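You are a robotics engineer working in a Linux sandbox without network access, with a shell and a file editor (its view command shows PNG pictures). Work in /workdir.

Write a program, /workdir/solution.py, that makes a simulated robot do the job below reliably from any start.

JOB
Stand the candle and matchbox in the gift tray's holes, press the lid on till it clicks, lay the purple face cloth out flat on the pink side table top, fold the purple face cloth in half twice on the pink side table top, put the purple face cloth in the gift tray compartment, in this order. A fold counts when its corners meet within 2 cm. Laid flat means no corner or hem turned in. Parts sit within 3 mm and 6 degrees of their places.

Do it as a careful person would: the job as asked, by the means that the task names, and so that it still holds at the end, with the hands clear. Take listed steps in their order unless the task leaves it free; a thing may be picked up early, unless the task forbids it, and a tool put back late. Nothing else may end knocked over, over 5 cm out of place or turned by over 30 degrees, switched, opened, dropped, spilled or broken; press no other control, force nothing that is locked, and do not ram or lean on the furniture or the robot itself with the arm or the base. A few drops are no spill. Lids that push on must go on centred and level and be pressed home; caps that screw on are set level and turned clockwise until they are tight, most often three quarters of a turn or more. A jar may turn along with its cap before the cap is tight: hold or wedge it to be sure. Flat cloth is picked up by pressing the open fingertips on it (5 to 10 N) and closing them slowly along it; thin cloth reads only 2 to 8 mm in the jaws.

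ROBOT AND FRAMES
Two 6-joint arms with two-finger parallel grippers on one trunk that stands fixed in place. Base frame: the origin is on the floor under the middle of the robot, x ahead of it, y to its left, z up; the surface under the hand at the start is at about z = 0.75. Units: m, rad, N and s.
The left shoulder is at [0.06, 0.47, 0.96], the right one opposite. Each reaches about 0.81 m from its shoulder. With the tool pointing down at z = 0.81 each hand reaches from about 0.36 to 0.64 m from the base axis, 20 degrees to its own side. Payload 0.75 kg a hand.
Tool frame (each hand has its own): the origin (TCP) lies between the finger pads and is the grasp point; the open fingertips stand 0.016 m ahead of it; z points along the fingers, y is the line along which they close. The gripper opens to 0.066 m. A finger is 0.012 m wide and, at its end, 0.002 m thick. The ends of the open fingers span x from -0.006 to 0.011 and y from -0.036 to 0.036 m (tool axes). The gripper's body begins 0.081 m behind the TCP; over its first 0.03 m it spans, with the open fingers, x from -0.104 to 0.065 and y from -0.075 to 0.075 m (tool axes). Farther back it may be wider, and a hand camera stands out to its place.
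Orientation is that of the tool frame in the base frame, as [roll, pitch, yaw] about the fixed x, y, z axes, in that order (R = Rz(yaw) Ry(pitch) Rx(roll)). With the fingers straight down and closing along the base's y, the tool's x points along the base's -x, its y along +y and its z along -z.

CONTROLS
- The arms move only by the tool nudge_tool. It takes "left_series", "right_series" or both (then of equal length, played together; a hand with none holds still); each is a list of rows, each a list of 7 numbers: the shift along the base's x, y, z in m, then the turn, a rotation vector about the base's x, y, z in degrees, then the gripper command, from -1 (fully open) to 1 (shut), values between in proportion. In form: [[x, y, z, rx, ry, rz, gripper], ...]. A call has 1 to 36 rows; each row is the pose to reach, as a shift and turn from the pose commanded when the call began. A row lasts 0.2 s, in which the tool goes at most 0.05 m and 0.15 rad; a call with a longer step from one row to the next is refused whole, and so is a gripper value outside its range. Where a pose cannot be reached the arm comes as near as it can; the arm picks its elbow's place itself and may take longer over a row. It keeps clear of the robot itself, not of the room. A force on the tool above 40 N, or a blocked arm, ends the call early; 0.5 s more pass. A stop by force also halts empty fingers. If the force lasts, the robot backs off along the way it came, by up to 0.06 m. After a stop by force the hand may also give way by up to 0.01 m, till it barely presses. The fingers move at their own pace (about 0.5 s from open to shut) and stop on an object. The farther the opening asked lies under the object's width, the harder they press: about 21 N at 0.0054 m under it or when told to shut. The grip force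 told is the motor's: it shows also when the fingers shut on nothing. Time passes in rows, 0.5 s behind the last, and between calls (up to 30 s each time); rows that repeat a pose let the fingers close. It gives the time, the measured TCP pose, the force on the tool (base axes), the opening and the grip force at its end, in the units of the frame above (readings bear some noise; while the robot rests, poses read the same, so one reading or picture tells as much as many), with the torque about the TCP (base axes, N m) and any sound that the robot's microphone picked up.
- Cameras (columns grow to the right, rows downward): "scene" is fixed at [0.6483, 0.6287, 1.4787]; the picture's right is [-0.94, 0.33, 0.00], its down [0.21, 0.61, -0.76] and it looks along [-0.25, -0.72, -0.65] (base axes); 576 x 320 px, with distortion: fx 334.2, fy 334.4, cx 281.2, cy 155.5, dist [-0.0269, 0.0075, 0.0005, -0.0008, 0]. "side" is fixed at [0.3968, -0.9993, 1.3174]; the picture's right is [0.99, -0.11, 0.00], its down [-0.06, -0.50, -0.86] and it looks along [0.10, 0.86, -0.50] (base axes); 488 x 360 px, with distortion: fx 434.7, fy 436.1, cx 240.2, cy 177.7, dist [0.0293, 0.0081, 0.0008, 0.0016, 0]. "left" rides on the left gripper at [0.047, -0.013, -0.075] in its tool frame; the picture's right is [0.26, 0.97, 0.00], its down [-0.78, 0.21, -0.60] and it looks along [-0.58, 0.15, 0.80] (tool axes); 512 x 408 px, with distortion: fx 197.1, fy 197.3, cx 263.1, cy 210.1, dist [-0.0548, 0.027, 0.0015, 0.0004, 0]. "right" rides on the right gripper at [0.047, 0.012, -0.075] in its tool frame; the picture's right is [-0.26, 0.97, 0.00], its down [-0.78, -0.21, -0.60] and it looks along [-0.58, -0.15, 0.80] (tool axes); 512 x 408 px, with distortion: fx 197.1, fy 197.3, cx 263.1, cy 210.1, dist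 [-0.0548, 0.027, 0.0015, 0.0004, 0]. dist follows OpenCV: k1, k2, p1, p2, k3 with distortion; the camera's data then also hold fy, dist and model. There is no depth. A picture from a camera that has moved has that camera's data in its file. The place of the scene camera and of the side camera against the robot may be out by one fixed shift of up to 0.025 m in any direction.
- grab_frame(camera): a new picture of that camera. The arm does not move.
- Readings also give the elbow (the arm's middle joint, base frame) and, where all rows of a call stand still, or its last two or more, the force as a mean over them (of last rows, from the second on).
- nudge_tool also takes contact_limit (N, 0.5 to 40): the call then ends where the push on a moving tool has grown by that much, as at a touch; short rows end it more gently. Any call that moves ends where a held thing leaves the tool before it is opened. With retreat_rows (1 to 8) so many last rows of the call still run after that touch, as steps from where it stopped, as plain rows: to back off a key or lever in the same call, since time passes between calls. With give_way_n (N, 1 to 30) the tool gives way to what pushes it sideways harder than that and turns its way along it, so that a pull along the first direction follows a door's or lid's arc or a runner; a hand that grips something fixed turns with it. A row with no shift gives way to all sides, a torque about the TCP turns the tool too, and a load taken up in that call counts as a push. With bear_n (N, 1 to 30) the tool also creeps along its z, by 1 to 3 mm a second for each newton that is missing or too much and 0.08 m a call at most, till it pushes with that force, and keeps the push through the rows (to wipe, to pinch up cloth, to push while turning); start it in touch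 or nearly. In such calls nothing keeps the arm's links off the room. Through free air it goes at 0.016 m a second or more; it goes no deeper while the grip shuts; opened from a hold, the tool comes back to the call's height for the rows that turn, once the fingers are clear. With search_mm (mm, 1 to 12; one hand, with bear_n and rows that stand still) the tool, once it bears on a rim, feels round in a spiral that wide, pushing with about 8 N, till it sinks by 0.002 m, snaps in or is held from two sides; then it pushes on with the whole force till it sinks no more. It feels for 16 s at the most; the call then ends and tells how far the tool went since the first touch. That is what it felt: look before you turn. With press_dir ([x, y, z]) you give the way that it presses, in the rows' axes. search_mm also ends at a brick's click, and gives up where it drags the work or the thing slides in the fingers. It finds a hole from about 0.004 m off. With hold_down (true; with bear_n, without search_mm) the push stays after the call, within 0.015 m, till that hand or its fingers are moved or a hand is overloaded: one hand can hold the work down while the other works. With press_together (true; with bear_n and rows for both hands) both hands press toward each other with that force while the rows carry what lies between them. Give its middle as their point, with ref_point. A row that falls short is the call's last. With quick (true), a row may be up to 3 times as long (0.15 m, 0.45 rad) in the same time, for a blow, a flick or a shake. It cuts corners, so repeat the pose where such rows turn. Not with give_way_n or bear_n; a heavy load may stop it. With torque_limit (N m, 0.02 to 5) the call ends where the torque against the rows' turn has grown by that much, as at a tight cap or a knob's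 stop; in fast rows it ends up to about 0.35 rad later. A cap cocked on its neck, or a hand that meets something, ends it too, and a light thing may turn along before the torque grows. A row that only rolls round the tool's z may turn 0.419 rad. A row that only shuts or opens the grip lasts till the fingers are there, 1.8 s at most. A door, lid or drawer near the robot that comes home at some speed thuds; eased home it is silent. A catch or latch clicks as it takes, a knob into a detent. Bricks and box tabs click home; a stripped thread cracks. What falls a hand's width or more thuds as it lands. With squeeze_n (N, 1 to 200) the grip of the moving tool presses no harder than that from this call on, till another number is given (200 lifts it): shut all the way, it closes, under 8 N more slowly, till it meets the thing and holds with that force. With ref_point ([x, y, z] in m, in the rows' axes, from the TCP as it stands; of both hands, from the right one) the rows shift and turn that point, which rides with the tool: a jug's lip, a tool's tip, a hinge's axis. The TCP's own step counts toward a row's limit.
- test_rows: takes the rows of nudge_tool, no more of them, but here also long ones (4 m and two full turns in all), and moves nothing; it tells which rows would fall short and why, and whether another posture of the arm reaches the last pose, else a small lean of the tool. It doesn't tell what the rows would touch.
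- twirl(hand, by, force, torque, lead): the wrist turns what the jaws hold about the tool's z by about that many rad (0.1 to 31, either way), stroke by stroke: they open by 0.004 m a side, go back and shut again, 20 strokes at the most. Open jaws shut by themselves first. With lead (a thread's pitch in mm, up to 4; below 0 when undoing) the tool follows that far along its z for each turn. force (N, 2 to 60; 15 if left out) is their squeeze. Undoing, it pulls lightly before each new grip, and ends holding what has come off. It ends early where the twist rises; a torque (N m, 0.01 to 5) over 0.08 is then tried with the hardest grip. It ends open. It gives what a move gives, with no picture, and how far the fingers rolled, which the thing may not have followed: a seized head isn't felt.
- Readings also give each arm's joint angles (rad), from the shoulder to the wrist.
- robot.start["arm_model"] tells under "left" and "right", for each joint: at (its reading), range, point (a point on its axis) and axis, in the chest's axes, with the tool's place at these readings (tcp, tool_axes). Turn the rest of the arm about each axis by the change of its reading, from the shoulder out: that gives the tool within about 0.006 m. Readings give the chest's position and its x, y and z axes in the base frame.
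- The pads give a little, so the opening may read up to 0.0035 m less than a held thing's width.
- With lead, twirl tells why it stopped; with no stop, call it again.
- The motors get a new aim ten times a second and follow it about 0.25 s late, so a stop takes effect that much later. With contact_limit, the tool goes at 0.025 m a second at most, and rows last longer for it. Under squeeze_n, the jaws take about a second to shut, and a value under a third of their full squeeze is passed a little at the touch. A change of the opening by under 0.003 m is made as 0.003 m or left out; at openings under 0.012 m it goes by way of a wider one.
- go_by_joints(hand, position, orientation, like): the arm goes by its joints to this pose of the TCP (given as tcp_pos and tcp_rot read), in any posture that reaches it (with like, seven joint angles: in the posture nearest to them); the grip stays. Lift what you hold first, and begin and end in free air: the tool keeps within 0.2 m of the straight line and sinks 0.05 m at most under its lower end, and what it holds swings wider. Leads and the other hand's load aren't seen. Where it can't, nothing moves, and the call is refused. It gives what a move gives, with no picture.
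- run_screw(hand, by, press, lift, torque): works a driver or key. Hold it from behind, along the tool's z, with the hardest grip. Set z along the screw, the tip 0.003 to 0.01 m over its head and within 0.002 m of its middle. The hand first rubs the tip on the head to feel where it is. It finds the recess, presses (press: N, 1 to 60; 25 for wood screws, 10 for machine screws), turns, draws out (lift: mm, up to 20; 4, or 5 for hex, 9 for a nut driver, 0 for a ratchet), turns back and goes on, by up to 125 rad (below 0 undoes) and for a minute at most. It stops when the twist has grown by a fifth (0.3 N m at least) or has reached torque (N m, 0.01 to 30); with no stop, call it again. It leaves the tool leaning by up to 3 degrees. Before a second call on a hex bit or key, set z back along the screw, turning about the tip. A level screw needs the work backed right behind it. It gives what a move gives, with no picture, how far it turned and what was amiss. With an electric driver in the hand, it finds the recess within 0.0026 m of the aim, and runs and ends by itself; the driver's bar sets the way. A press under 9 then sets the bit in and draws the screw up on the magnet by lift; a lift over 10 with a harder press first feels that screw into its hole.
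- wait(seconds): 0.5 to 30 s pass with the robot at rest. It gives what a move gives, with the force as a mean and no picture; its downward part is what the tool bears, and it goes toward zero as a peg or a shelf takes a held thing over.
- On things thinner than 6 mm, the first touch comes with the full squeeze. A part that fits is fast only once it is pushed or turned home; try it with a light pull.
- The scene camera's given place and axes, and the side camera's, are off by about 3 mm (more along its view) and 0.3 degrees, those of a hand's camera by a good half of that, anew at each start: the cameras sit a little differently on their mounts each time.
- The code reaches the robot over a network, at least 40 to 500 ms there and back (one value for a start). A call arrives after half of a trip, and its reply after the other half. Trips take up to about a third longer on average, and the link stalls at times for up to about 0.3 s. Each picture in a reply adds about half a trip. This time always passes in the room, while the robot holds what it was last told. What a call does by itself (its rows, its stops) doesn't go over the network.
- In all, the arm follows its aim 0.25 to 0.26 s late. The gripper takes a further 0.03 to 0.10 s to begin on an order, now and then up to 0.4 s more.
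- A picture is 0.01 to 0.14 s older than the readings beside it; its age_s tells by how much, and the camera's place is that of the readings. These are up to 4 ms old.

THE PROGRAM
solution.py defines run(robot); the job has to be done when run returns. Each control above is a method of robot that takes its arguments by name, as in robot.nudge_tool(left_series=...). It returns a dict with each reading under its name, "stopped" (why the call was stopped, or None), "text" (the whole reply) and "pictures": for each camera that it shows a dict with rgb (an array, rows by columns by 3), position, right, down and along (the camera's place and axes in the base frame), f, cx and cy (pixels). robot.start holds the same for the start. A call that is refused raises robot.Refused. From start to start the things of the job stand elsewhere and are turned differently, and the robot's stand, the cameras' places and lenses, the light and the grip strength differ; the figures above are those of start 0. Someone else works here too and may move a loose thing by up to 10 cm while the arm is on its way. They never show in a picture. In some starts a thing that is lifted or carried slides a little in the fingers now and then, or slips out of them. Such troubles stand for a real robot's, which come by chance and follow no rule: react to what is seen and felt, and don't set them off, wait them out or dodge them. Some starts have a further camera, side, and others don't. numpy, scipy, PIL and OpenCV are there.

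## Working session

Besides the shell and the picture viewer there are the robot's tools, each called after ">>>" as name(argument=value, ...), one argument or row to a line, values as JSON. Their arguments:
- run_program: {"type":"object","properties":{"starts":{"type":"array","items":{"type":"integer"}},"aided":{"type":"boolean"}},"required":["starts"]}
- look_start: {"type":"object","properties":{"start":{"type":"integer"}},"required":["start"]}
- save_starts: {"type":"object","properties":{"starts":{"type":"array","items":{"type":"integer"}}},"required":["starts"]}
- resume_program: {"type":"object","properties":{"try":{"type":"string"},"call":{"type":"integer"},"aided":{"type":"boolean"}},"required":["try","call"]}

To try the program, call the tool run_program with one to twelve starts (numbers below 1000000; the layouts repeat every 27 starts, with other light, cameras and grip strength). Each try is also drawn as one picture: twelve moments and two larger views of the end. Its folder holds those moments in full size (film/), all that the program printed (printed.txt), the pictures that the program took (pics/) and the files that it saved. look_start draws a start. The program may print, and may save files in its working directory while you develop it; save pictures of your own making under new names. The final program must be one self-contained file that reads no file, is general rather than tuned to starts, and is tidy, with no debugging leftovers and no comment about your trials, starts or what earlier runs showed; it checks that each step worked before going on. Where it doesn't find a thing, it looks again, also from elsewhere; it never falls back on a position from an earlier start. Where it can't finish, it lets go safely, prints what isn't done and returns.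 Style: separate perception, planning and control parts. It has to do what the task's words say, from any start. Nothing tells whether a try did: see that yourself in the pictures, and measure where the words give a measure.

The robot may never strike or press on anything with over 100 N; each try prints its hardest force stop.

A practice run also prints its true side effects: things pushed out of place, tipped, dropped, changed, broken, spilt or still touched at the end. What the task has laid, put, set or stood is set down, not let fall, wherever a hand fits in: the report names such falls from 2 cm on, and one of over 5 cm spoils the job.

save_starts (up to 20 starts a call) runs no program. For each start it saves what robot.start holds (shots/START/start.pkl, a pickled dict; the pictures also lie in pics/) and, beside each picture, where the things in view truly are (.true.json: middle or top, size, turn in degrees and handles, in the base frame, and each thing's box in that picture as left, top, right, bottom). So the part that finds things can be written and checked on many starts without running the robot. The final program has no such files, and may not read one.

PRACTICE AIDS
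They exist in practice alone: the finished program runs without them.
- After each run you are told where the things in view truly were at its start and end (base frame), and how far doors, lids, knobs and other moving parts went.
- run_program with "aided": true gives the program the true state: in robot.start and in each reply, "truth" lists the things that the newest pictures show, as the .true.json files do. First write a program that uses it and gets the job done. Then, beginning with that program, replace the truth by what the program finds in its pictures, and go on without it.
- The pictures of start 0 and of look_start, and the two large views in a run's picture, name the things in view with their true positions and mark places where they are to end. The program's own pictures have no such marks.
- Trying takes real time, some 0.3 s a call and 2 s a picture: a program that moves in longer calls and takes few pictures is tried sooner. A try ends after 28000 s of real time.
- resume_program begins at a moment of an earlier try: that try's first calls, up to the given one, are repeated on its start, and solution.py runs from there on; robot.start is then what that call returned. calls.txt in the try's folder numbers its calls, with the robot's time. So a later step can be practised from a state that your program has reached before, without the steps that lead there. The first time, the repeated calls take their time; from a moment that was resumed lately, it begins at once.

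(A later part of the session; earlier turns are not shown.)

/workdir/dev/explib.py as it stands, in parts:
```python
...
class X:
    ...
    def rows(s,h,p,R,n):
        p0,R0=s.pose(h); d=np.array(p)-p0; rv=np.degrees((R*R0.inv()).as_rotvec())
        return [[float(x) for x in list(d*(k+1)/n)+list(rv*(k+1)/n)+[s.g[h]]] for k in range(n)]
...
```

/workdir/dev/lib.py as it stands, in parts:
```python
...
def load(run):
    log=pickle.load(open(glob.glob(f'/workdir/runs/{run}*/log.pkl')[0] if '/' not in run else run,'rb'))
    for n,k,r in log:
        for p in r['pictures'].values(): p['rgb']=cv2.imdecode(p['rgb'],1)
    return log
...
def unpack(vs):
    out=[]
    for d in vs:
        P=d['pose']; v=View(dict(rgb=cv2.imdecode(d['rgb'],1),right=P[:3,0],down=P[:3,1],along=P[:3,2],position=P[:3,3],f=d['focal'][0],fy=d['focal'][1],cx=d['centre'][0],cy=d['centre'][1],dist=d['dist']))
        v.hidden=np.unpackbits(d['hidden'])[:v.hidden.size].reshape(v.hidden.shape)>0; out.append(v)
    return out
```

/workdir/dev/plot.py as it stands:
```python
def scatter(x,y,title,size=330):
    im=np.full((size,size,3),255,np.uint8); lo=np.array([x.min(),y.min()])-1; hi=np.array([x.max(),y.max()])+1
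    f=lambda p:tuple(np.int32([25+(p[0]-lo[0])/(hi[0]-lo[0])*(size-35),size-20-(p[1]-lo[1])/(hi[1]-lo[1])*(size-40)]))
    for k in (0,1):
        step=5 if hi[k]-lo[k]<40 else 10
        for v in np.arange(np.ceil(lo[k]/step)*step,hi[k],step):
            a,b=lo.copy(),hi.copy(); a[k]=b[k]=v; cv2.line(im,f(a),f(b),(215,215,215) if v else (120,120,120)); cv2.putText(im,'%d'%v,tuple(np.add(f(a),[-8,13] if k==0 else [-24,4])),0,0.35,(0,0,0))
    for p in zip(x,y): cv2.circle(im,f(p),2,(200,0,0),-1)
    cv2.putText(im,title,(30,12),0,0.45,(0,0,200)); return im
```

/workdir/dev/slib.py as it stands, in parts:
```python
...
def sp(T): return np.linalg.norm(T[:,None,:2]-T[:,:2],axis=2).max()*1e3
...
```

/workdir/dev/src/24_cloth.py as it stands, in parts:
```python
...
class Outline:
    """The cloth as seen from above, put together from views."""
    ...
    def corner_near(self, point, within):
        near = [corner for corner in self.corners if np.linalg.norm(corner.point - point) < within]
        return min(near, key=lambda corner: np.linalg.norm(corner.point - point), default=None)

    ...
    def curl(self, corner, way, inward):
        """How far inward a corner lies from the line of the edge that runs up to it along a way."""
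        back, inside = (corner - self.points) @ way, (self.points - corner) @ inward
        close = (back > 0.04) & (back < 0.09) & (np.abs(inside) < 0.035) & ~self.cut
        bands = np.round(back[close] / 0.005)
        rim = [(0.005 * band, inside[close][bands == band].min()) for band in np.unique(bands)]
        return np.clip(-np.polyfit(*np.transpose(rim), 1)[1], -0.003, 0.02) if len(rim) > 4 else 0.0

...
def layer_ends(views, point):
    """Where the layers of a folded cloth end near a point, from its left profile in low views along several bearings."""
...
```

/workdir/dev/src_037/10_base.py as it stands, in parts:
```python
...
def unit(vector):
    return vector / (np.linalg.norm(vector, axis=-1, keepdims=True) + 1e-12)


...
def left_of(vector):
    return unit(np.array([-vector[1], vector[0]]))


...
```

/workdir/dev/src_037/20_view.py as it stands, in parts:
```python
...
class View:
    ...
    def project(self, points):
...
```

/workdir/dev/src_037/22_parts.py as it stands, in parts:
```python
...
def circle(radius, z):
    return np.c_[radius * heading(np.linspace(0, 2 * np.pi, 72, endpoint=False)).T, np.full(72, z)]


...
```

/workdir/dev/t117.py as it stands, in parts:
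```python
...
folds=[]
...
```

```bash
cd /workdir; cat dev/rr.sh; sh dev/rr.sh 038 2>&1 | cut -c1-260 | head -150
```

```text
for d in runs/$1_start$2*; do echo "== ${d#runs/}: $(grep -hE "^R |STOP|Error" $d/trace.txt | sed -E 's/^  (#[0-9]+).*(STOP.{40}).*/\1 \2/; s/^R //; s/  / /g' | grep -v "STOP the held" | tr '\n' '|' | sed 's/|FLAT/\n  FLAT/g')"; done
== 038_start131: SLIP candle [1.4,4,6.3] est-true [2,0.1,0.3]|can 36 [0,0,31] 0|mat 61 [-1,0,23] 0|nopick lid 68|insp ('0/0', '[1,-2,0]')|lid 94 [-1,1,53] 0|click 102
  FLAT 170 1.0 [37,27,289,325]|first [2,15] [-1,-6]|second [0,6,-6,1,1,-4] 10|est 7.1 6.1 true 11|w [9.1]|pack [-2,9,-6,2,-2,0] 9|at [-3,6] 243|
== 038_start132: can 37 [0,1,31] 0|mat 63 [0,0,23] 0|nopick lid 71|insp ('0/0', '[2,1,0]')|lid 114 [-1,0,53] 0|click 121
  FLAT 164 0.98 [12,51,287,326]|first [0,9] [-4,-5]|second [-12,13,-6,-2,-1,-5] 21|top [8,146,21]|est 11.0 13.0 true 20
  FLAT 430 1.0 [2,75,282,345]|first [-10,8] [4,-14]|second [-10,17,-4,3,-1,1] 20|top [11,148,24]|est 16.3 16.3 true 19
  FLAT 549 1.0 [27,49,302,324]|first [8,14] [-2,7]|second [-49,-3,-13,7,-2,5] 49|top [8,141,32]|est 19.8 19.8 true 49
  FLAT 693 1.0 [20,55,282,343]|first [0,12] [-5,-8]|second [-5,5,-7,-2,0,-7] 13|est 7.0 8.8 true 14|w [8.8]|pack [-7,6,-5,-4,-2,-2] 10|at [-4,4] 769|
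== 038_start133: can 34 [0,0,31] 0|mat 65 [0,0,23] 0|lid 94 [0,0,53] 0|click 101
  FLAT 186 0.99 [21,61,295,333]|first [7,16] [4,-3]|second [4,9,-8,10,4,0] 16|est 13.1 10.7 true 14|w [10.8]|pack [5,7,-4,7,3,1] 9|at [-4,5] 260|
== 038_start134: SLIP candle [2.2,-3,34.8] est-true [-1.8,-2.3,1.9]|can 37 [0,1,31] 0|mat 67 [0,1,23] 0|nopick lid 74|insp ('0/0', '[0,1,0]')|SLIP lid [2.2,-0.7,-89.8] est-true [-0.4,-0.5,-0.7]|lid 102 [1,1,53] 0|click 109
  FLAT 193 1.0 [30,46,299,333]|first [3,9] [-2,-5]|second [-6,8,-13,-3,-1,-5] 14|est 11.9 10.9 true 13|w [8.7]|pack [-9,11,-13,-1,-3,2] 14|at [-1,2] 265|
== 038_start135: can 36 [0,0,31] 0|SLIP matchbox [-1,-0.5,-92.8] est-true [0.2,-2.7,0.5]|SLIP matchbox [1.1,-0.3,81.4] est-true [-0.3,-0.2,0.5]|SLIP matchbox [1.1,-0.6,116.8] est-true [-0.8,-1.5,0.3]|notin 74|aside 79 l0.1|mat NOT 81 [58,-309,18] 0|insp ('0/0'
  FLAT 230 1.0 [20,61,296,331]|first [3,14] [1,1]|second [-8,14,-12,2,1,0] 17|top [8,148,4]|est 14.0 14.0 true 17
  FLAT 436 1.0 [22,64,301,331]|first [17,17] [10,-2]|second [-7,6,-6,1,12,0] 20|est 15.9 15.9 true 21|#513 STOP stopped in row 2 (left hand): the held 
  FLAT 590 1.0 [19,75,307,335]|first [3,11] [-1,4]|second [-6,13,-10,-1,1,2] 15|top [6,147,12]|est 13.4 14.4 true 15
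  FLAT 756 1.0 [-2,85,293,345]|first [2,13] [-1,-4]|second [-7,12,-12,10,-1,-2] 16|est 12.8 10.9 true 17|w [9.4]|pack [-7,13,-9,11,-2,0] 15|at [2,-2] 832|
== 038_start136: SLIP candle [2.6,-3.3,33.5] est-true [-2.5,-1.7,2]|can 34 [0,-1,31] 0|mat 57 [0,0,23] 0|lid 80 [0,0,53] 0|click 87
  FLAT 151 1.0 [18,67,304,332]|first [-2,8] [-2,-5]|second [-8,5,-1,-8,-3,-3] 15|top [10,144,25]|est 13.0 17.5 true 15
  FLAT 266 1.0 [17,69,312,325]|first [1,8] [1,-2]|second [1,23,-33,-62,3,-5] 92|top [4,147,5]|est 10.1 11.8 true 27
  FLAT 399 1.0 [21,41,287,327]|first [-6,5] [-5,-9]|second [-5,4,0,-11,1,-9] 16|top [9,141,20]|est 13.1 17.1 true 16
  FLAT 531 1.0 [7,86,321,322]|first [9,22] [-7,-3]|second [-1,0,-4,-4,-2,-5] 6|est 5.1 7.8 true 7|w [8.4]|pack [-4,3,0,-5,-4,-1] 9|at [-2,6] 606|
== 038_start137: can 33 [0,0,31] 0|mat 59 [0,0,23] 0|nopick lid 68|insp ('0/0', '[1,2,0]')|lid 106 [0,0,53] 0|click 113|#127 STOP stopped in row 7 (right hand): the held
  FLAT 189 1.0 [19,68,308,329]|first [-6,7] [-3,-7]|second [-12,10,-7,2,-4,-7] 19|top [10,139,23]|est 5.6 3.7 true 18
  FLAT 323 1.0 [23,34,277,323]|first [0,16] [-10,-5]|second [-1,3,-7,4,-3,-3] 8|est 7.3 2.8 true 8|w [9.7]|pack [-2,5,-3,1,-5,0] 6|at [-2,4] 397|
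== 038_start138: nopick candle 16|insp ('0/0', '[1,0,0]')|can 54 [0,1,31] 0|mat 81 [0,1,23] 0|lid 122 [-1,0,53] 0|click 131
  FLAT 175 1.0 [9,50,294,316]|first [7,7] [2,-4]|second [0,9,-15,-3,5,-4] 20|est 17.3 15.5 true 20
  FLAT 321 1.0 [25,62,308,330]|first [9,9] [-2,2]|second [3,14,-6,4,2,0] 14|top [6,148,3]|est 16.9 20.3 true 14
  FLAT 457 1.0 [22,61,307,327]|first [8,14] [-3,-8]|second [-2,10,-10,9,-6,-1] 13|est 8.8 8.5 true 13|w [9.9]|pack [-3,15,-5,11,-5,5] 15|at [2,0] 530|
== 038_start139: nopick candle 17|insp ('0/0', '[2,1,0]')|SLIP candle [2.2,-2.8,23.8] est-true [-1.3,-1.4,1.5]|can 51 [0,0,31] 0|mat 77 [0,1,23] 0|lid 106 [-1,0,53] 0|click 113
  FLAT 203 1.0 [17,49,284,331]|first [3,16] [-1,-7]|second [-1,-5,-2,-12,1,-7] 12|est 11.2 14.1 true 13
  FLAT 360 1.0 [27,45,299,321]|first [1,8] [-4,-4]|second [-4,5,-8,-5,-1,-4] 11|est 9.6 11.4 true 11|w [13.8]|pack [-3,5,-4,-9,-2,-1] 14|at [-3,4] 434|
== 038_start140: can 51 [-1,0,31] 0|mat 78 [1,0,23] 0|nopick lid 86|insp ('0/0', '[0,0,0]')|lid 115 [0,-1,53] 0|click 123
  FLAT 187 1.0 [16,60,307,321]|first [8,11] [-1,2]|second [-3,15,-13,2,1,1] 16|est 11.7 10.4 true 16|w [8.4]|pack [-6,14,-8,-1,1,0] 16|at [2,1] 259|
== 038_start141: can 39 [0,0,31] 0|mat 67 [0,0,23] 0|lid 96 [-1,1,53] 0|click 102
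  FLAT 166 1.0 [17,50,296,323]|first [10,9] [-7,4]|second [-10,25,-21,11,-5,6] 27|top [5,150,4]|est 15.7 15.3 true 26
  FLAT 299 1.0 [13,38,291,314]|first [14,17] [4,-5]|second [-45,-6,-20,3,4,-5] 49|top [14,140,39]|est 27.4 27.4 true 49
  FLAT 391 0.99 [5,100,322,320]|first [2,12] [2,-1]|second [-6,21,-17,3,2,0] 22|top [9,154,4]|est 22.3 24.8 true 24
  FLAT 540 1.0 [16,57,297,329]|first [2,5] [-2,-4]|second [-8,22,-8,11,0,-4] 27|top [10,150,16]|est 10.6 14.1 true 28
  FLAT 654 1.0 [32,48,311,312]|first [9,13] [-4,6]|second [-5,6,-26,-6,-2,5] 27|est 6.6 3.6 true 25|w [8.1]|pack [-7,6,-9,-15,-2,3] 21|at [-2,6] 728|
== 038_start142: can 38 [0,1,31] 0|mat 69 [-1,0,23] 0|lid 95 [0,1,53] 0|click 103
  FLAT 165 1.0 [3,82,307,328]|first [5,12] [1,0]|second [-3,8,-11,-3,3,-3] 14|est 18.4 22.1 true 13
  FLAT 290 1.0 [4,76,286,339]|first [-2,19] [-6,-8]|second [-15,5,-16,-3,-10,0] 16|est 14.8 14.3 true 16
  FLAT 518 1.0 [41,44,295,338]|first [4,16] [0,0]|second [-9,20,-5,-11,3,0] 31|top [11,145,24]|est 22.7 25.3 true 31
  FLAT 693 1.0 [20,49,291,328]|first [2,13] [-3,-5]|second [1,-1,-6,-3,2,-5] 8|est 5.8 3.8 true 8|w [9.4]|pack [-2,4,-5,-1,0,1] 6|at [-3,7] 769|
```

```bash
cd /workdir; cat dev/wlib.py; cat dev/t116.py; ls runs/038_start141 runs/038_start141/pics | tail -30
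```

```text
def spy(cls, name, after=None, before=None):
    f = getattr(cls, name)
    def g(self, *a, **k):
        if before: before(self, *a)
        r = f(self, *a, **k)
        if after: after(self, r, *a)
        return r
    setattr(cls, name, g)
def mm(v, d=0): return str(np.round(np.asarray(v) * 1e3, d).tolist()).replace('.0,', ',').replace('.0]', ']').replace(' ', '').replace('-0,', '0,').replace('-0]', '0]')
def aided(): return truth('gift tray') is not None
def tr_rel(word):
    t, y = truth(word), truth('gift tray')
    if t is None: return np.zeros(3), dict(tilt=0, yaw=0)
    return carry(invert(on_table(*y['centre'][:2], np.radians(y['yaw'] + 90))), np.array(t['centre'])), t
def _T(): return np.array(truth('cloth')['own_corners']) if aided() else np.zeros((4, 3))
def spread4():
    T = _T(); return round(float(np.linalg.norm(T[:, None, :2] - T[:, :2], axis=2).max() * 1e3))
def rel(cw):
    T = _T()[cw.idx]; T = np.c_[cw.measure(T[:, :2]) - cw.measure(T[1, :2]), T[:, 2] - 0.75]
    return ' '.join(mm(T[k]) for k in (0, 3, 2))
DATA = []
def keep(tag, views, cw):
    DATA.append((tag, [dict(rgb=cv2.imencode('.png', v.rgb)[1], pose=v.pose, focal=v.focal, centre=v.centre, dist=v.distortion, hidden=np.packbits(v.hidden)) for v in views], np.array(cw.near),
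                 dict(truth('cloth') or {}, idx=getattr(cw, 'idx', None), n=cw.hands.robot.n, tray=cw.world.tray, table=cw.world.table, true_tray=truth('gift tray'))))
    _pk.dump(DATA, open('data.pkl', 'wb'))
spy(Outline, '__init__', lambda s, r, views, *a: setattr(s, 'views', list(views)))
spy(Sighting, 'track', lambda s, r, pose, *a: note('TRACK', s.solid.name, 'tray %.2f' % getattr(s.view, 'tray_match', -1), None if r is None else (mm(twist_between(pose, r), 1), 'est-true', mm(carry(invert(s.world.tray), r[:3, 3]) - tr_rel(s.solid.name)[0], 1))))
spy(Sighting, 'in_jaws', lambda s, r, pose, tool: note('JAWS' if np.abs(twist_between(pose, r) * [1, 1, 1, .04, .04, .04]).max() < 0.003 else 'R SLIP', s.solid.name, mm(twist_between(invert(tool) @ pose, invert(tool) @ r)[[0, 2, 4]], 1), 'est-true', mm(carry(invert(s.world.tray), r[:3, 3]) - tr_rel(s.solid.name)[0], 1)))
spy(PartWork, 'plan_grasp', lambda s, r, solid, pose: note('R noreach') if r is None else note('GRASP' if stands(pose) else 'R G', 'l%.2f y%.0f g%.3f r%.3f' % (lean_of(r[0]), np.degrees(yaw_of(r[0])), r[1], room_over(hand_points(*r), s.obstacles(solid)))))
spy(Sighting, 'seems_reversed', lambda s, r, pose: r and note('R reversed'))
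spy(PartWork, 'pick_up', lambda s, r, solid, pose, *a: r or note('R nopick', solid.name, s.hands.robot.n))
spy(PartWork, 'is_home', lambda s, r, solid: r or note('R nothome', solid.name, s.hands.robot.n))
spy(PartWork, 'set_aside', lambda s, r, solid: note('R aside', s.hands.robot.n, 'l%.1f' % lean_of(s.world.tool('right'))))
spy(PartWork, 'inspect', lambda s, r, solid, *a: note('R insp', None if r is None else ('%.0f/%.0f' % (np.degrees(tilt_of(r)), tr_rel(solid.name)[1]['tilt']), mm(carry(invert(s.world.tray), r[:3, 3]) - tr_rel(solid.name)[0]))))
spy(PartWork, 'put_in', lambda s, r, solid: r or note('R notin', s.hands.robot.n))
spy(PartWork, 'is_seated', lambda s, r, solid: note('R', solid.name[:3], '' if r else 'NOT', s.hands.robot.n, mm(tr_rel(solid.name)[0] - np.r_[FITS[solid].place, 0]), round(tr_rel(solid.name)[1]['tilt'])))
spy(PartWork, 'press_lid', lambda s, r: note('R click', s.hands.robot.n))
spy(World, 'refind_tray', lambda s, r, view, o: note('R refind %.2f' % view.tray_match))
spy(Hands, 'settle', lambda s, r, goals, *a: note('SETTLED', *[mm(twist_between(s.world.tool(h), g), 1) for h, g in goals.items()]))
def _survey(s, o, layers=1):
    keep('survey%d' % layers, o.views, s); c = truth('cloth') or {}
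    note('SURVEY', layers, len(o.views), c.get('lies_open'), c.get('top_z'), mm(s.measure(_T()[:, :2]).ravel()), mm(np.linalg.norm(o.box() - np.roll(o.box(), 1, 0), axis=1)) + ' %.1f' % (o.misfit(o.box()) * 1e3) if o.whole else '')
spy(ClothWork, 'survey', _survey)
def _flat(s, corners):
    T0 = _T(); s.idx = [np.argmin(np.linalg.norm(T0[:, :2] - c, axis=1)) for c in corners]
    note('R FLAT', s.hands.robot.n, (truth('cloth') or {}).get('lies_open'), mm(s.measure(corners)[[0, 2]].ravel()))
spy(ClothWork, 'flatten', _flat)
REC = []
def rec(cw, tag, **k):
    w = cw.world
    REC.append(dict(tag=tag, start=START, T=_T()[getattr(cw, 'idx', range(4))], tips=np.array([w.tip(s) for s in SIDES[::-1]]), widths=[w.opening[s] for s in SIDES[::-1]], tray=w.tray, table=w.table, n=cw.hands.robot.n, **k))
    _pk.dump(REC, open('rec.pkl', 'wb'))
def _folded(s, r, layers):
    T = _T()[s.idx]; e = s.measure(T[[0, 3], :2]) - s.measure(T[[1, 2], :2]); rec(s, s.stage, box=r)
    if s.stage == 'slide' and r is not None: return
    note('R', s.stage, '' if r is not None else 'NO', *([mm(e[0]), mm(e[1])] if layers == 2 else [mm((s.measure(T[[0, 1, 3], :2]) - s.measure(T[2, :2])).ravel()), spread4()]))
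spy(ClothWork, 'folded_corners', _folded)
spy(ClothWork, 'flatten', lambda s, r: rec(s, 'flat', box=r), lambda s: setattr(s, 'stage', ''))
for _n in ('first_fold', 'second_fold', 'slide', 'pack'):
    spy(ClothWork, _n, before=lambda s, *a, n=_n: setattr(s, 'stage', n.replace('_fold', '')))
def _closed(s, r, pinches, *a):
    note('R w' if getattr(s, 'stage', '') == 'pack' else 'PINCH', mm([s.world.opening[p.side] for p in pinches], 1))
    if getattr(s, 'stage', ''): rec(s, s.stage + ' closed', spots=[p.spot for p in pinches])
spy(ClothWork, 'close_on', _closed)
spy(ClothWork, 'lift', lambda s, r, pinches: r or note('R nolift' if getattr(s, 'stage', '') else 'NOLIFT'))
def _side(s, views, point, angles):
    if not views: return note('R noviews')
    keep('0 side', views, s); DATA[-1][3]['box'] = s.stack; _pk.dump(DATA, open('data.pkl', 'wb')); e = layer_ends(views, point)
    est = round(1e3 * pdist(e[:, :2]).max(), 1) if len(e) > 1 else None
    note('R est', est, est and round(1e3 * pdist((e + np.outer(e[:, 2] > e[:, 2].max() - 0.004, s.PACKING_SLIP))[:, :2]).max(), 1), 'true', spread4()); rec(s, 'side', est=est)
spy(ClothWork, 'views_from_side', _side)
spy(ClothWork, 'stretch', lambda s, r: note('STRETCH', mm(r)))
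spy(ClothWork, 'recover', before=lambda s: note('R lost' if getattr(s, 'stage', '') else 'LOST'))
spy(ClothWork, 'stow', lambda s, r: note('R at', mm(np.array((truth('cloth') or dict(centre=[0, 0]))['centre'][:2]) - s.world.in_tray(COMPARTMENT)[:2]), s.hands.robot.n))
_neat, _meet = ClothWork.looks_neat, ClothWork.corners_meet
def _looks(s, within):
    s.neat = _neat(s, within); a, b, c = s.stack[1:]
    note('R' if not s.neat else 'TOP', 'top', mm([s.outline.misfit(s.stack), np.linalg.norm(b - a), s.outline.bluntness(b, b - a, b - c)])); return True
ClothWork.looks_neat = _looks
ClothWork.corners_meet = lambda s, within: _meet(s, within) and s.neat
import sys,glob
src=sys.argv[1]; pat=sys.argv[2]
exec(open('/workdir/dev/lib.py').read().replace('/dev/src/','/dev/%s/'%src)); import multiprocessing as mp, io, contextlib
_neat, _meet = ClothWork.looks_neat, ClothWork.corners_meet
def _looks(s, within):
    s.neat = _neat(s, within); return True
ClothWork.looks_neat = _looks
ClothWork.corners_meet = lambda s, within: _meet(s, within) and s.neat
def job(f):
    cv2.setNumThreads(1); R=Replay(load(f)); ev=[]
    T=lambda: np.array([t for n,t in R.truth.items() if 'face cloth' in n][0]['own_corners'])
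    def wrapm(cls,name):
        g=getattr(cls,'_o'+name,None) or getattr(cls,name); setattr(cls,'_o'+name,g)
        def h(s,*a,**k):
            w=s.world; e=dict(name=name,n0=R.n,args=[x for x in a if not callable(x)],tools0={q:w.tool(q) for q in SIDES},T0=T() if any('face cloth' in n for n in R.truth) else None); ev.append(e)
            r=g(s,*a,**k); e.update(n1=R.n,ret=r if not isinstance(r,(Outline,View)) else None,tools1={q:w.tool(q) for q in SIDES},T1=T() if any('face cloth' in n for n in R.truth) else None,table=w.table,tray=w.tray)
            if name=='look': e['view']=dict(pose=r.pose,focal=r.focal,centre=r.centre,dist=r.distortion,hidden=np.packbits(r.hidden),rgb=cv2.imencode('.png',r.rgb)[1])
            return r
        setattr(cls,name,h)
    for n in 'first_fold second_fold corner_near close_on arc release folded_corners'.split(): wrapm(ClothWork,n)
    for n in 'settle look press slide_jaws'.split(): wrapm(Hands,n)
    try:
        with contextlib.redirect_stdout(io.StringIO()): run(R)
    except Replay.End as e: pass
    keep=[];on=False
    for e in ev:
        if e['name'] in('first_fold','second_fold'): on=True
        if on: keep.append(e)
        if e['name']=='folded_corners': on=False
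    for e in keep: e['args']=[[dict(x.__dict__,corner=x.corner and x.corner.__dict__) if isinstance(x,Pinch) else x for x in a] if isinstance(a,list) else a for a in e['args']]; e['ret']=e.get('ret').__dict__ if isinstance(e.get('ret'),Corner) else e.get('ret')
    name=f.split('/')[-2]; pickle.dump(keep,open('/tmp/ev_%s.pkl'%name,'wb')); return name,R.n,len(R.log)
if __name__=='__main__':
    for r in mp.Pool(2).imap_unordered(job,sorted(glob.glob('/workdir/runs/%s*/log.pkl'%pat))): print(r[0][-3:],r[2]-r[1]-1,end='|',flush=True)
713_right.json
713_right.png
714_left.json
714_left.png
721_right.json
721_right.png
722_left.json
722_left.png
730_left.json
730_left.png
732_left.json
732_left.png
740_left.json
740_left.png
749_left.json
749_left.png
756_left.json
756_left.png
759_left.json
759_left.png
761_left.json
761_left.png
763_left.json
763_left.png
773_left.json
773_left.png
775_right.json
775_right.png
787_right.json
787_right.png
```

```bash
cd /workdir; for f in t87 t101 t104 t105; do echo "#### $f"; cat dev/$f.py; done; cat dev/slib.py
```

```text
#### t87
exec(open('/workdir/dev/slib.py').read()); import multiprocessing as mp
def job(f):
    D=[d for d in pickle.load(open(f,'rb')) if 'survey' in d[0] or 'side' in d[0]]; out=[]; name=f.split('/')[-2].replace('_start','s')
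    for i,(tag,vs,near,c) in enumerate(D):
        if not tag.endswith('side') or i<3 or [d[0] for d in D[i-3:i]]!=['survey2','survey4','survey4']: continue
        r=dict(id='%s.%d'%(name,i),T=np.array(c['own_corners'])[c['idx']],table=c['table'],box=c['box'])
        for key,d,l in (('strip',D[i-3],2),('stack',D[i-2],4),('slid',D[i-1],4)):
            o=Outline(unpack(d[1]),d[2],layer_heights(l)); b=o.box(); b=np.roll(b,-np.argmin(b.sum(1)),0)
            r[key]=dict(points=o.points,box=b,misfit=o.misfit(b),area=o.area,T=np.array(d[3]['own_corners'])[c['idx']])
        for d in D[i+1:]:
            if d[0]!='survey4': break
            if d[3]['centre'][1]<-0.08:
                o=Outline(unpack(d[1]),d[2],layer_heights(4)+0.005); b=o.box(); b=np.roll(b,-np.argmin(b.sum(1)),0)
                r['packed']=dict(points=o.points,box=b,misfit=o.misfit(b),area=o.area,T=np.array(d[3]['own_corners'])[c['idx']],top=d[1],n=d[3]['n']); break
        rf=f.replace('data.pkl','rec.pkl')
        if 'packed' in r: r['w']=[q['widths'][0] for q in pickle.load(open(rf,'rb')) if q['tag']=='pack closed' and c['n']<q['n']<r['packed']['n']]
        r['views']=vs; r['top']=D[i-1][1]; r['top0']=D[i-2][1]; out.append(r)
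    return out
if __name__=='__main__':
    cv2.setNumThreads(1); F=sum([sorted(glob.glob('/workdir/runs/%s*/data.pkl'%p)) for p in sys.argv[2:]],[])
    R=sum(mp.Pool(2).map(job,F),[]); pickle.dump(R,open('/workdir/dev/'+sys.argv[1],'wb')); print(len(R))
#### t101
exec(open('/workdir/dev/slib.py').read())
R=sum([pickle.load(open(f,'rb')) for f in sorted(glob.glob('/workdir/dev/folds*.pkl'))],[]); F=[]
for r in R:
    V=unpack(r['views']); e=layer_ends(V,r['box'][2]); T=r['T']; b=r['slid']['box']; o=Outline.__new__(Outline); o.points=r['slid']['points']
    F.append(dict(id=r['id'],true=sp(T),est=sp(e) if len(e)>1 else 99,mis=r['slid']['misfit']*1e3,far=np.linalg.norm(b[2]-b[1])*1e3,blunt=o.bluntness(b[2],b[2]-b[1],b[2]-b[3])*1e3,
      sides=np.linalg.norm(b-np.roll(b,-1,0),axis=1)*1e3,d=(T[[0,1,3],:2]-T[2,:2])*1e3,e=e,packed=(r['packed']['T'][[0,1,3],:2]-r['packed']['T'][2,:2])*1e3 if 'packed' in r else None))
pickle.dump(F,open('/workdir/dev/feat.pkl','wb'))
for f in sorted(F,key=lambda f:f['true']): print('%-10s %2.0f est %4.1f mis %4.1f far %3.0f bl %2.0f'%tuple(f[k] for k in 'id true est mis far blunt'.split()),np.round(f['d'].ravel()).astype(int),'' if f['packed'] is None else round(sp(np.r_[f['packed'],[[0,0]]]/1e3)))
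#### t104
exec(open('/workdir/dev/slib.py').read())
R=sum([pickle.load(open(f,'rb')) for f in sorted(glob.glob('/workdir/dev/folds*.pkl'))],[]); F=pickle.load(open('/workdir/dev/feat.pkl','rb'))
for r,f in zip(R,F):
    X,P=tips(unpack(r['views']),r['box'][2],thr=0.12); f['X']=X*1e3; f['Tz']=(r['T'][:,2]-0.75)*1e3; f['Trel']=(r['T'][:,:2]-r['box'][2])*1e3
pickle.dump(F,open('/workdir/dev/feat.pkl','wb'))
for f in F[-32::2]:
    T=f['Trel']-f['Trel'].mean(0); X=f['X'].copy(); X[:,:2]-=X[:,:2].mean(0)
    print(f['id'],' '.join('%d,%d@%d'%(*np.round(T[k]),f['Tz'][k]) for k in (2,3,0,1)),' | ',' '.join('%d,%d@%d'%tuple(np.round(x)) for x in X))
#### t105
import pickle,glob,numpy as np
from scipy.spatial.distance import pdist
F=pickle.load(open('/workdir/dev/feat.pkl','rb'))
S=[f['packed']-f['d'] for f in F if f['id'][:3] in ('036','037') and f['packed'] is not None]
for f in glob.glob('/workdir/runs/035*/pack.pkl'):
    S+=[(o['R1']-o['R0'])[[1,2,0]]*1e3 for o in pickle.load(open(f,'rb')) if o['depth']<0.04 and o['roll']<0.2]
S=np.array(S); print(len(S),S.mean(0).round(1).ravel(),S.std(0).round(1).ravel())
rng=np.random.default_rng(0); sh=rng.multivariate_normal(S.mean(0).ravel(),np.cov(S.reshape(-1,6).T),800).reshape(-1,3,2)
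def prob(d):
    P=np.concatenate([d+sh,np.zeros((len(sh),1,2))],1); return (np.linalg.norm(P[:,:,None]-P[:,None],axis=3).max((1,2))>20).mean()
for f in F:
    f['p']=prob(f['d']) if f['true']<=20 else 1.0; X=f['X']; top=X[:,2:]>X[:,2].max()-4
    f['e2']=pdist(X[:,:2]+top*[5,-2]).max() if len(X)>1 else 99
    f['cy']=f['sides'][1]-f['sides'][3]
for name,G in (('all',F),('030+036',[f for f in F if f['id'][:3]!='029'])):
  print(name,len(G),'no check',np.mean([f['p'] for f in G]).round(3))
  for w in (11,12,13,14,15,16):
    A=[f for f in G if f['est']<w and f['mis']<11 and f['far']<147 and f['blunt']<14]
    B=[f for f in G if f['e2']<w and f['est']<15 and f['mis']<11 and f['far']<147 and f['blunt']<14]
    C=[f for f in G if f['e2']<w and f['est']<15 and f['mis']<11 and f['far']<147 and f['blunt']<19]
    print('  ',w,*['pass %.2f fail %.3f |'%(len(X)/len(G),np.mean([f['p'] for f in X])) for X in (A,B,C)])
for f in sorted(F,key=lambda f:f['e2']):
    if f['e2']<15.5 and f['blunt']<19 and f['far']<147: print('%-11s %2.0f est %4.1f e2 %4.1f mis %4.1f far %3.0f bl %2.0f p %.2f'%tuple(f[k] for k in 'id true est e2 mis far blunt p'.split()),np.round(f['d'].ravel()).astype(int))
G=[f for f in F if f['id'][:3]!='029' and f['true']<40]
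for a in (0,2,4):
  for b in (0,2,4):
    print(a,b,[np.mean([prob(f['d']+np.array([[0.89*a-b,-0.2*a],[-b,0.2*a],[0.8*c,0]]))<0.04 for f in G]).round(2) for c in (0,2,4)])
exec(open('/workdir/dev/lib.py').read())
import os
def side_data(pat):
    out=[]
    for tag,vs,near,c in load_data(pat):
        if tag.endswith('side') and 'box' in c and np.shape(c['box'])==(4,2):
            out.append((tag.split()[0][4:]+'.'+tag.split()[2],unpack(vs),c['box'][2],np.array(c['own_corners'])[c['idx']],c))
    return out
def plane(v,point,cell=0.0005):
    out=left_of(point-v.pose[:2,3]); u=np.arange(0.03,-0.045,-cell); z=np.arange(0.052,-0.012,-cell)
    G=at_height(point+u[None,:,None]*out)+z[:,None,None]*UP
    return v.project(G).astype(np.float32),u,z,out
def onplane(v,point,P):
    e=v.pose[:3,3]; f=unit(point-e[:2]); t=((point-e[:2])@f)/((P[:,:2]-e[:2])@f); Q=e+(P-e)*t[:,None]
    return np.c_[(Q[:,:2]-point)@left_of(f),Q[:,2]-0.75]
def sp(T): return np.linalg.norm(T[:,None,:2]-T[:,:2],axis=2).max()*1e3
def profile(view,point,thr=0.16):
    uv,u,z,out=plane(view,point); red,blue=(sample(view.colour[k],uv) for k in (0,1))
    m=blobs(grown(shrunk((blue>thr)&(blue>red-0.04),1),1),100)[0]
    return np.where(m.any(1),u[m.argmax(1)],-0.06)[::-1],z[::-1],out,m
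def tips(V,point,lam=1.0,win=9,thr=0.16,sm=1.0,look=4):
    P=[profile(v,point,thr) for v in V]; U=np.array([p[0] for p in P]); z=P[0][1]; N=np.array([p[2] for p in P])
    S=gaussian_filter1d(U.mean(0),sm); rows=[]
    for sign in (1,-1):
        f=S+sign*lam*z; rows+=[r-sign*3 for r in np.flatnonzero((f==maximum_filter1d(f,win))&(S>S.max()-0.032)) if 3<r<len(z)-4]
    rows=np.array(sorted(rows)); W=maximum_filter1d(U,look+1,axis=1)[:,rows]
    X=np.linalg.lstsq(N,W,rcond=None)[0].T
    return np.c_[X,z[rows]],P
```

```bash
cd /workdir; rm -rf dev/src_038; cp -r dev/src dev/src_038; (python3 dev/t87.py folds5.pkl 038; python3 dev/t116.py src_038 038) 2>&1 | tail -3
```

```text
32
131 0|133 0|132 0|134 0|136 0|135 0|137 0|138 0|139 0|140 0|141 0|142 0|
```

```bash
cd /workdir; cat > dev/t127.py <<'E'
exec(open('/workdir/dev/slib.py').read())
R=pickle.load(open('/workdir/dev/folds5.pkl','rb')); ids=sys.argv[1:]; rows=[]
print([ (r['id'],round(sp(r['T']))) for r in R])
for r in R:
    if r['id'][4:] not in ids: continue
    ims=[]; T=r['T']
    for v in unpack(r['views'])+unpack(r['top'])[:1]:
        uv=v.project(T); c=uv.mean(0); h=45 if len(ims)<3 else 40; s=380/(2*h)
        im=cv2.warpAffine(v.rgb[...,::-1],np.array([[s,0,190-s*c[0]],[0,s,190-s*c[1]]]),(380,380),flags=cv2.INTER_CUBIC)
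        for k,p in enumerate((uv-c)*s+190): cv2.circle(im,tuple(int(x) for x in p),3,[(0,0,255),(0,255,0),(255,255,0),(0,255,255)][k],-1)
        ims.append(im)
    rows.append(np.hstack(ims)); print(r['id'],((T-np.r_[r['box'][2],0.75])*1e3).round().tolist(), ((layer_ends(unpack(r['views']),r['box'][2])-np.r_[r['box'][2],0.75])*1e3).round().tolist())
cv2.imwrite('/tmp/a.png',np.vstack(rows))
E
python3 dev/t127.py none 2>&1 | head -1
```

```text
[('038s131.7', 11), ('038s132.6', 20), ('038s132.21', 19), ('038s132.29', 49), ('038s132.39', 14), ('038s133.8', 14), ('038s134.8', 13), ('038s135.8', 17), ('038s135.21', 21), ('038s135.32', 15), ('038s135.43', 17), ('038s136.7', 15), ('038s136.15', 27), ('038s136.24', 16), ('038s136.33', 7), ('038s137.8', 18), ('038s137.17', 8), ('038s138.6', 20), ('038s138.16', 14), ('038s138.25', 13), ('038s139.8', 13), ('038s139.18', 11), ('038s140.7', 16), ('038s141.7', 26), ('038s141.16', 49), ('038s141.23', 24), ('038s141.33', 28), ('038s141.41', 25), ('038s142.7', 13), ('038s142.16', 16), ('038s142.29', 31), ('038s142.40', 8)]
```

```bash
cd /workdir; python3 dev/t127.py 141.41 137.8 141.33 142.7 | tail -4
```

```text
038s137.8 [[-0.0, -3.0, 11.0], [6.0, -10.0, 15.0], [13.0, -11.0, 6.0], [10.0, -18.0, 10.0]] [[1.0, -4.0, 23.0], [7.0, -3.0, 8.0]]
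038s141.33 [[-2.0, 1.0, 4.0], [-0.0, -10.0, 20.0], [7.0, -21.0, 3.0], [7.0, -26.0, 13.0]] [[-5.0, 1.0, 5.0], [-3.0, -10.0, 22.0], [-5.0, 1.0, 4.0]]
038s141.41 [[1.0, 2.0, 15.0], [-17.0, -11.0, 21.0], [7.0, -5.0, 5.0], [4.0, -0.0, 10.0]] [[-1.0, 1.0, 16.0], [3.0, -4.0, 6.0]]
038s142.7 [[-1.0, 1.0, 18.0], [-6.0, -11.0, 21.0], [4.0, -6.0, 4.0], [7.0, -8.0, 10.0]] [[-1.0, 2.0, 18.0], [3.0, -16.0, 23.0], [2.0, -5.0, 7.0]]
```

View /tmp/a.png

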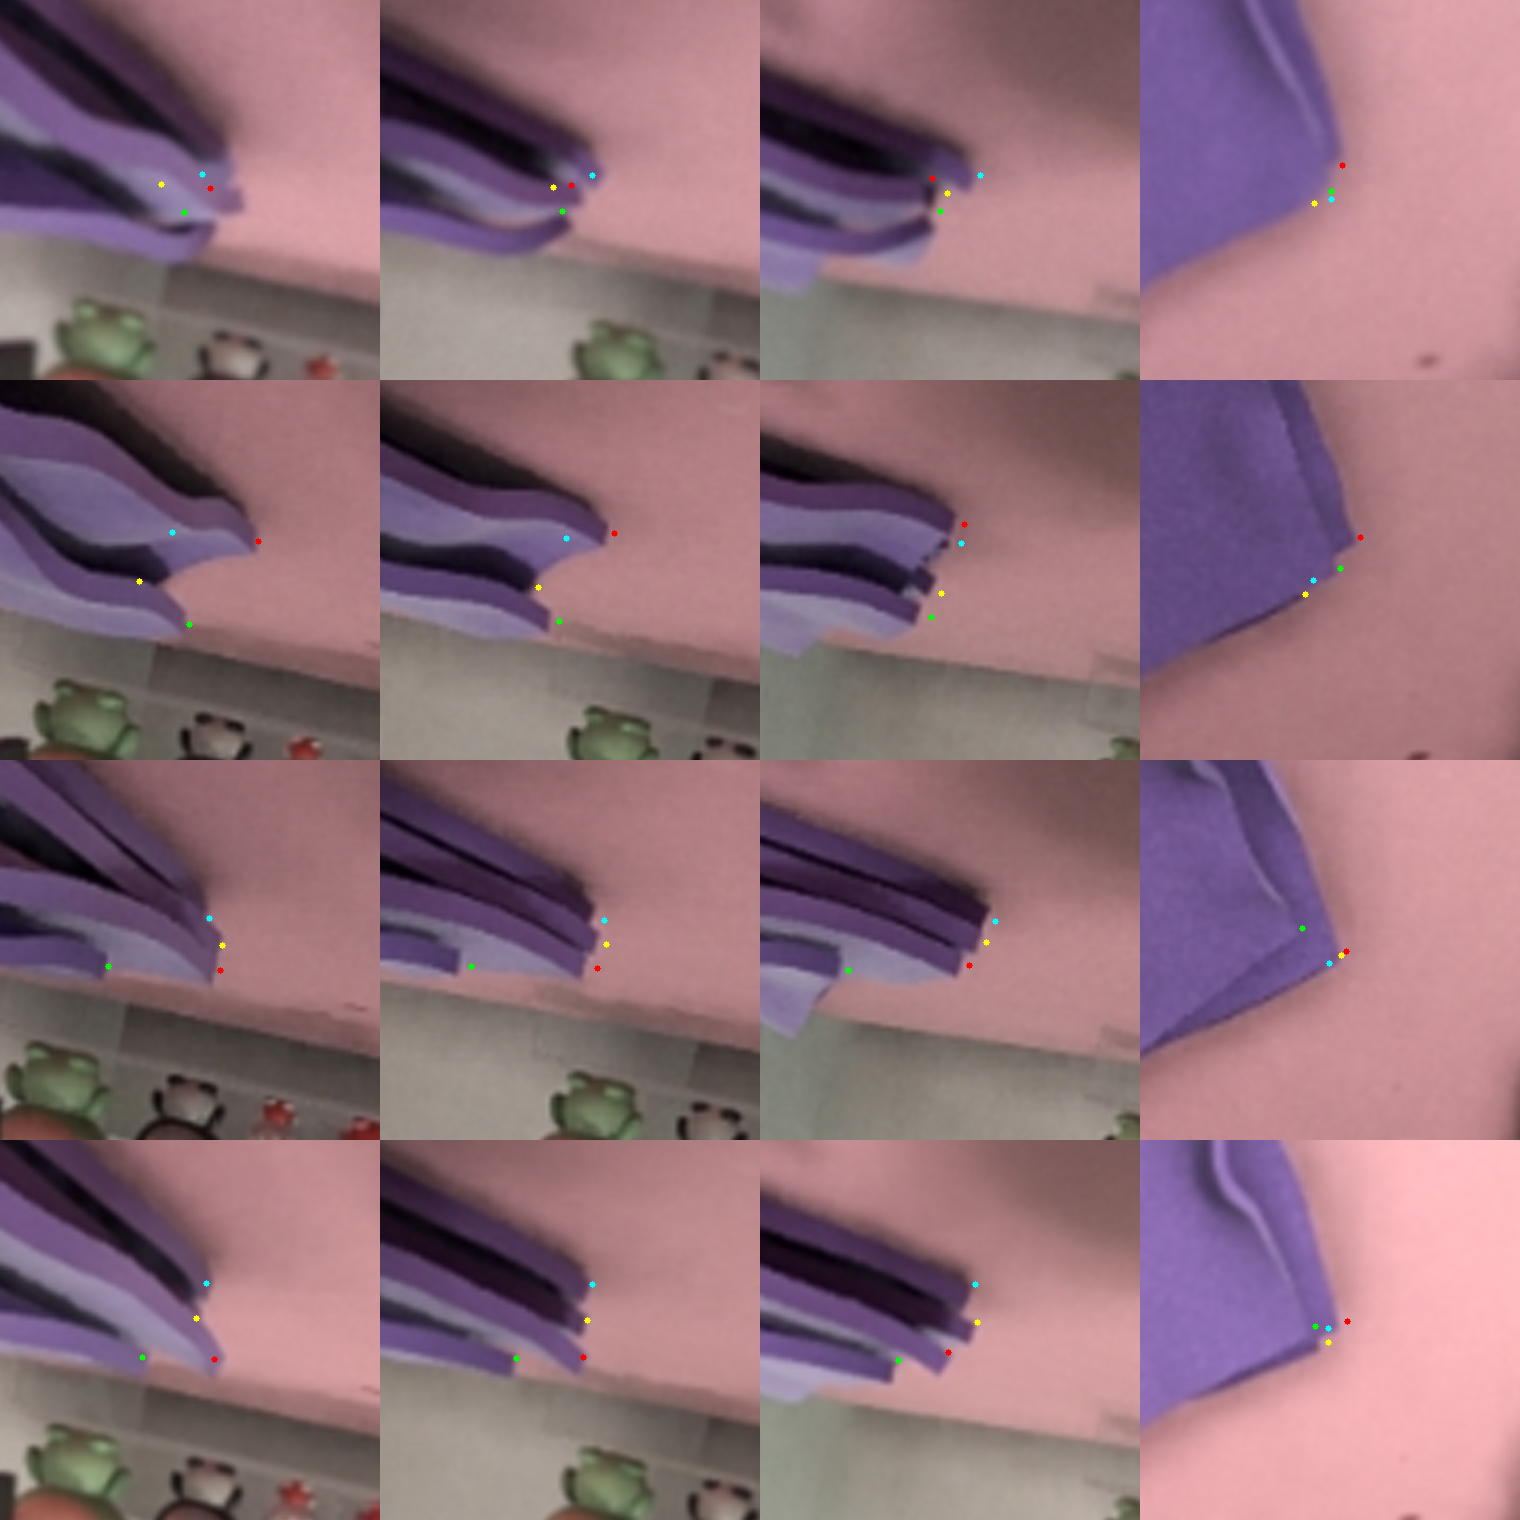

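```bash
cd /workdir; cat > dev/t128.py <<'E'
exec(open('/workdir/dev/t117.py').read().split("if __name__")[0])
D=[]
for c0,c in zip(folds,folds[1:]):
    if c['kind']!='second_fold' or 'release' not in c or c['folded_corners'][0]['ret'] is None: continue
    F=c0['first_fold'][0]['args'][0]; TF=c0['first_fold'][0]['T0']; idx=[np.argmin(np.linalg.norm(TF[:,:2]-p,axis=1)) for p in F]
    S=c['second_fold'][0]['args'][0]; T0=c['second_fold'][0]['T0'][idx]; TK=c['folded_corners'][0]['T1'][idx]
    way=unit(F[1]+F[2]-F[0]-F[3]); B=np.array([way,left_of(way)]); e=lambda v:B@np.asarray(v)[:2]*1e3; d=dict(id=c['id'],run=int(c['id'][2])-6)
    d['first']=np.r_[e(T0[0]-T0[1]),e(T0[3]-T0[2])]; d['stack']=np.r_[e(TK[0]-TK[2]),e(TK[1]-TK[2]),e(TK[3]-TK[2])]; d['skew']=(S[1]-S[0])@unit(S[3]-S[0])*1e3; d['curl']=[]; d['off']=[]; d['re']=[]
    for k,b in enumerate((1,2)):
        P=c0['close_on'][0]['args'][0][k]; v=unpack([c0['look'][2+k]['view']])[0]; o=Outline([v],F[b]-0.03*way,reach=0.1); cn=o.corner_near(F[b],0.04)
        seen=cn.point if cn else F[b]; used=seen
        if d['run']<2: far=c0['corner_near'][2+k]; used=far['ret']['point'] if far['ret'] else F[b]
        d['curl'].append(o.curl(seen,way,left_of(way)*(1-2*k))*1e3 if cn else 0); d['off'].append(e(P['spot']-P['corner']['point'])); d['re'].append(e(seen-used))
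    d['S']=S; d['F']=F
    D.append(d)
pickle.dump(D,open('/workdir/dev/d128.pkl','wb'))
G=lambda k:np.array([d[k] for d in D],float); np.set_printoptions(precision=1,suppress=True,linewidth=200)
for r in (0,1,2):
    m=G('run')==r; ok=m&(np.abs(G('stack')).max(1)<31); print(r,m.sum(),ok.sum(),'first',G('first')[m].mean(0),G('first')[m].std(0),'stack',G('stack')[ok].mean(0),G('stack')[ok].std(0),'skew',G('skew')[m].mean().round(1),'curl',G('curl')[m].mean(0))
E
python3 dev/t128.py
```

```text
0 32 31 first [ 0.7 12.9 -2.2 -0.3] [6.2 5.3 4.1 3.1] stack [ 1.2  5.8  0.1 -3.7  0.1 -0.3] [5.1 6.1 5.2 7.5 3.9 2.8] skew 3.6 curl [5.3 2.3]
1 27 27 first [ 7.6 14.3 -0.5  1.9] [8.6 6.2 5.7 3.8] stack [ 2.3  7.9 -6.8  1.7  0.8  2.9] [6.1 6.4 8.5 7.9 5.6 3.8] skew 3.9 curl [7.2 2. ]
2 32 29 first [ 3.3 12.1 -1.5 -3. ] [5.5 4.2 3.9 4.5] stack [-5.3  9.5 -9.3 -0.5 -0.1 -2.2] [4.6 6.9 5.7 6.3 3.8 3.5] skew 3.3 curl [5.  2.1]
```

```bash
cd /workdir; cat > dev/t129.py <<'E'
import pickle,glob,numpy as np
np.set_printoptions(precision=2,suppress=True,linewidth=200)
D=pickle.load(open('/workdir/dev/d128.pkl','rb')); G=lambda k:np.array([d[k] for d in D],float)
first,stack,run=G('first'),G('stack'),G('run'); ok=np.abs(stack).max(1)<31
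rng=np.random.default_rng(0); pk=np.array([-1.9,0.6,3.1,-1.7,-1.5,1.0]); N=rng.normal(size=(300,1,6))*[1.3,2.2,2.4,3.2,1.5,2]
def spread(s):
    P=np.concatenate([s.reshape(s.shape[:-1]+(3,2)),np.zeros(s.shape[:-1]+(1,2))],-2); return np.linalg.norm(P[...,None,:]-P[...,None,:,:],axis=-1).max((-1,-2))
def score(s):
    w=np.maximum(spread(s+N*0.7)-2,spread(s+pk+N*0.7)); return (1/(1+np.exp((w-15)/1.5))).mean()
for r in (0,1,2):
    print('run',r)
    for dx in (0,2,4,6,8): print('  ',dx,np.array([score(stack[run==r]+[dx,dy,dx,dy,0,0]) for dy in (-6,-4,-2,0,2)]))
d=stack[:,:2]-stack[:,2:4]
for r in (0,1,2): print(r,'c0-c1',d[ok&(run==r)].mean(0),d[ok&(run==r)].std(0))
R=np.eye(3)[run.astype(int)]
for name,Y in (('c0-c1',d),('mid',(stack[:,:2]+stack[:,2:4])/2),('c3',stack[:,4:])):
    A=np.c_[first,G('skew'),R][ok]; M=np.linalg.lstsq(A,Y[ok],rcond=None)[0]; print(name,M.T,(Y[ok]-A@M).std(0))
for x in D:
    if x['run']==2: print(x['id'][-3:],x['first'].round().astype(int),x['stack'].round().astype(int),round(x['skew']),np.round(x['curl']).astype(int))
E
python3 dev/t129.py
```

```text
run 0
   0 [0.27 0.3  0.32 0.33 0.32]
   2 [0.25 0.28 0.3  0.31 0.3 ]
   4 [0.23 0.25 0.26 0.26 0.25]
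   6 [0.19 0.2  0.21 0.2  0.19]
   8 [0.14 0.14 0.14 0.14 0.13]
run 1
   0 [0.37 0.39 0.38 0.36 0.33]
   2 [0.38 0.39 0.38 0.35 0.32]
   4 [0.37 0.38 0.36 0.33 0.29]
   6 [0.33 0.34 0.32 0.29 0.25]
   8 [0.27 0.28 0.26 0.23 0.2 ]
run 2
   0 [0.35 0.36 0.35 0.32 0.27]
   2 [0.38 0.39 0.38 0.34 0.29]
   4 [0.4  0.41 0.4  0.36 0.31]
   6 [0.4  0.41 0.4  0.37 0.31]
   8 [0.39 0.4  0.39 0.35 0.3 ]
0 c0-c1 [1.15 9.54] [6.93 6.42]
1 c0-c1 [9.08 6.18] [7.82 7.39]
2 c0-c1 [3.95 9.93] [6.42 6.58]
c0-c1 [[ 0.86 -0.21  0.02 -0.04 -0.38  4.67  7.22  5.3 ]
 [-0.49 -0.25  0.45  0.73  0.25 13.35 11.28 16.71]] [3.85 4.67]
mid [[-0.09 -0.06  0.36 -0.33  0.15  1.72 -0.41 -7.25]
 [ 0.11 -0.2   0.11  0.46 -0.31  4.98  7.22  9.42]] [3.99 5.31]
c3 [[ 0.01 -0.07  0.83  0.03  0.    2.82  1.97  2.28]
 [ 0.06  0.06 -0.02  0.65  0.09 -1.29 -0.08 -1.23]] [2.37 2.14]
131 [ 3 15 -1 -6] [ 0  6 -6  1  1 -4] 5 [12 -1]
132 [ 0  9 -4 -5] [-12  13  -6  -2  -1  -5] 4 [9 3]
132 [-10   8   4 -14] [-10  17  -4   3  -1   1] 17 [2 2]
132 [ 8 14 -2  7] [-49  -3 -13   7  -2   5] 4 [11 -1]
132 [ 1 12 -5 -8] [-5  5 -7 -2  0 -7] 5 [5 1]
133 [ 7 16  4 -3] [ 4  9 -8 10  4  0] -5 [2 4]
134 [ 3  9 -2 -5] [ -6   8 -13  -2  -1  -5] 6 [7 3]
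135 [ 3 14  1  1] [ -8  14 -12   2   1   0] 4 [7 1]
135 [17 17 10 -2] [-7  6 -6  1 12  0] 12 [1 1]
135 [ 2 11 -1  4] [ -7  13 -10  -2   1   2] 1 [5 3]
135 [ 1 13 -1 -4] [ -8  12 -13   9  -1  -2] 1 [1 4]
136 [-2  8 -2 -5] [-8  5 -1 -8 -3 -3] 3 [4 3]
136 [ 0  8  1 -2] [  0  23 -29 -64   3  -5] 2 [4 2]
136 [-6  5 -5 -9] [ -5   4   0 -11   1  -9] 11 [6 0]
136 [ 6 23 -7 -4] [-1  0 -3 -4 -1 -5] 4 [0 3]
137 [-6  7 -3 -7] [-12   9  -7   2  -4  -7] 2 [8 3]
137 [  1  16 -10  -4] [-1  3 -7  4 -3 -3] -1 [2 4]
138 [ 7  7  2 -4] [  0   9 -15  -4   5  -4] 1 [6 0]
138 [ 9  9 -2  2] [ 2 14 -6  4  2  0] 8 [6 2]
138 [ 7 14 -3 -8] [ -2  10 -10   9  -6  -1] 0 [4 3]
139 [ 4 16 -1 -7] [ -1  -5  -2 -12   1  -7] 3 [-3  0]
139 [ 1  8 -4 -4] [-4  5 -8 -5 -1 -4] 2 [12  2]
140 [ 7 11 -1  2] [ -4  15 -13   1   1   1] 4 [4 2]
141 [10  9 -7  4] [-11  25 -21  11  -5   6] -1 [11 -1]
141 [14 17  4 -5] [-45  -6 -20   3   4  -5] 2 [8 3]
141 [ 0 12  2 -1] [-10  19 -17   0   2   0] 1 [4 8]
141 [ 2  5 -2 -4] [-9 22 -8 11  0 -4] 6 [6 1]
141 [ 8 13 -4  6] [ -5   6 -26  -7  -2   5] 0 [6 3]
142 [ 4 12  1  0] [ -4   8 -11  -4   3  -3] 1 [1 4]
142 [-3 19 -6 -8] [-15   4 -16  -4 -10   0] 0 [0 6]
142 [ 5 16  0  0] [ -8  21  -6 -11   3   0] 5 [5 0]
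142 [ 2 13 -3 -5] [ 1 -1 -6 -3  2 -5] -1 [7 0]
```

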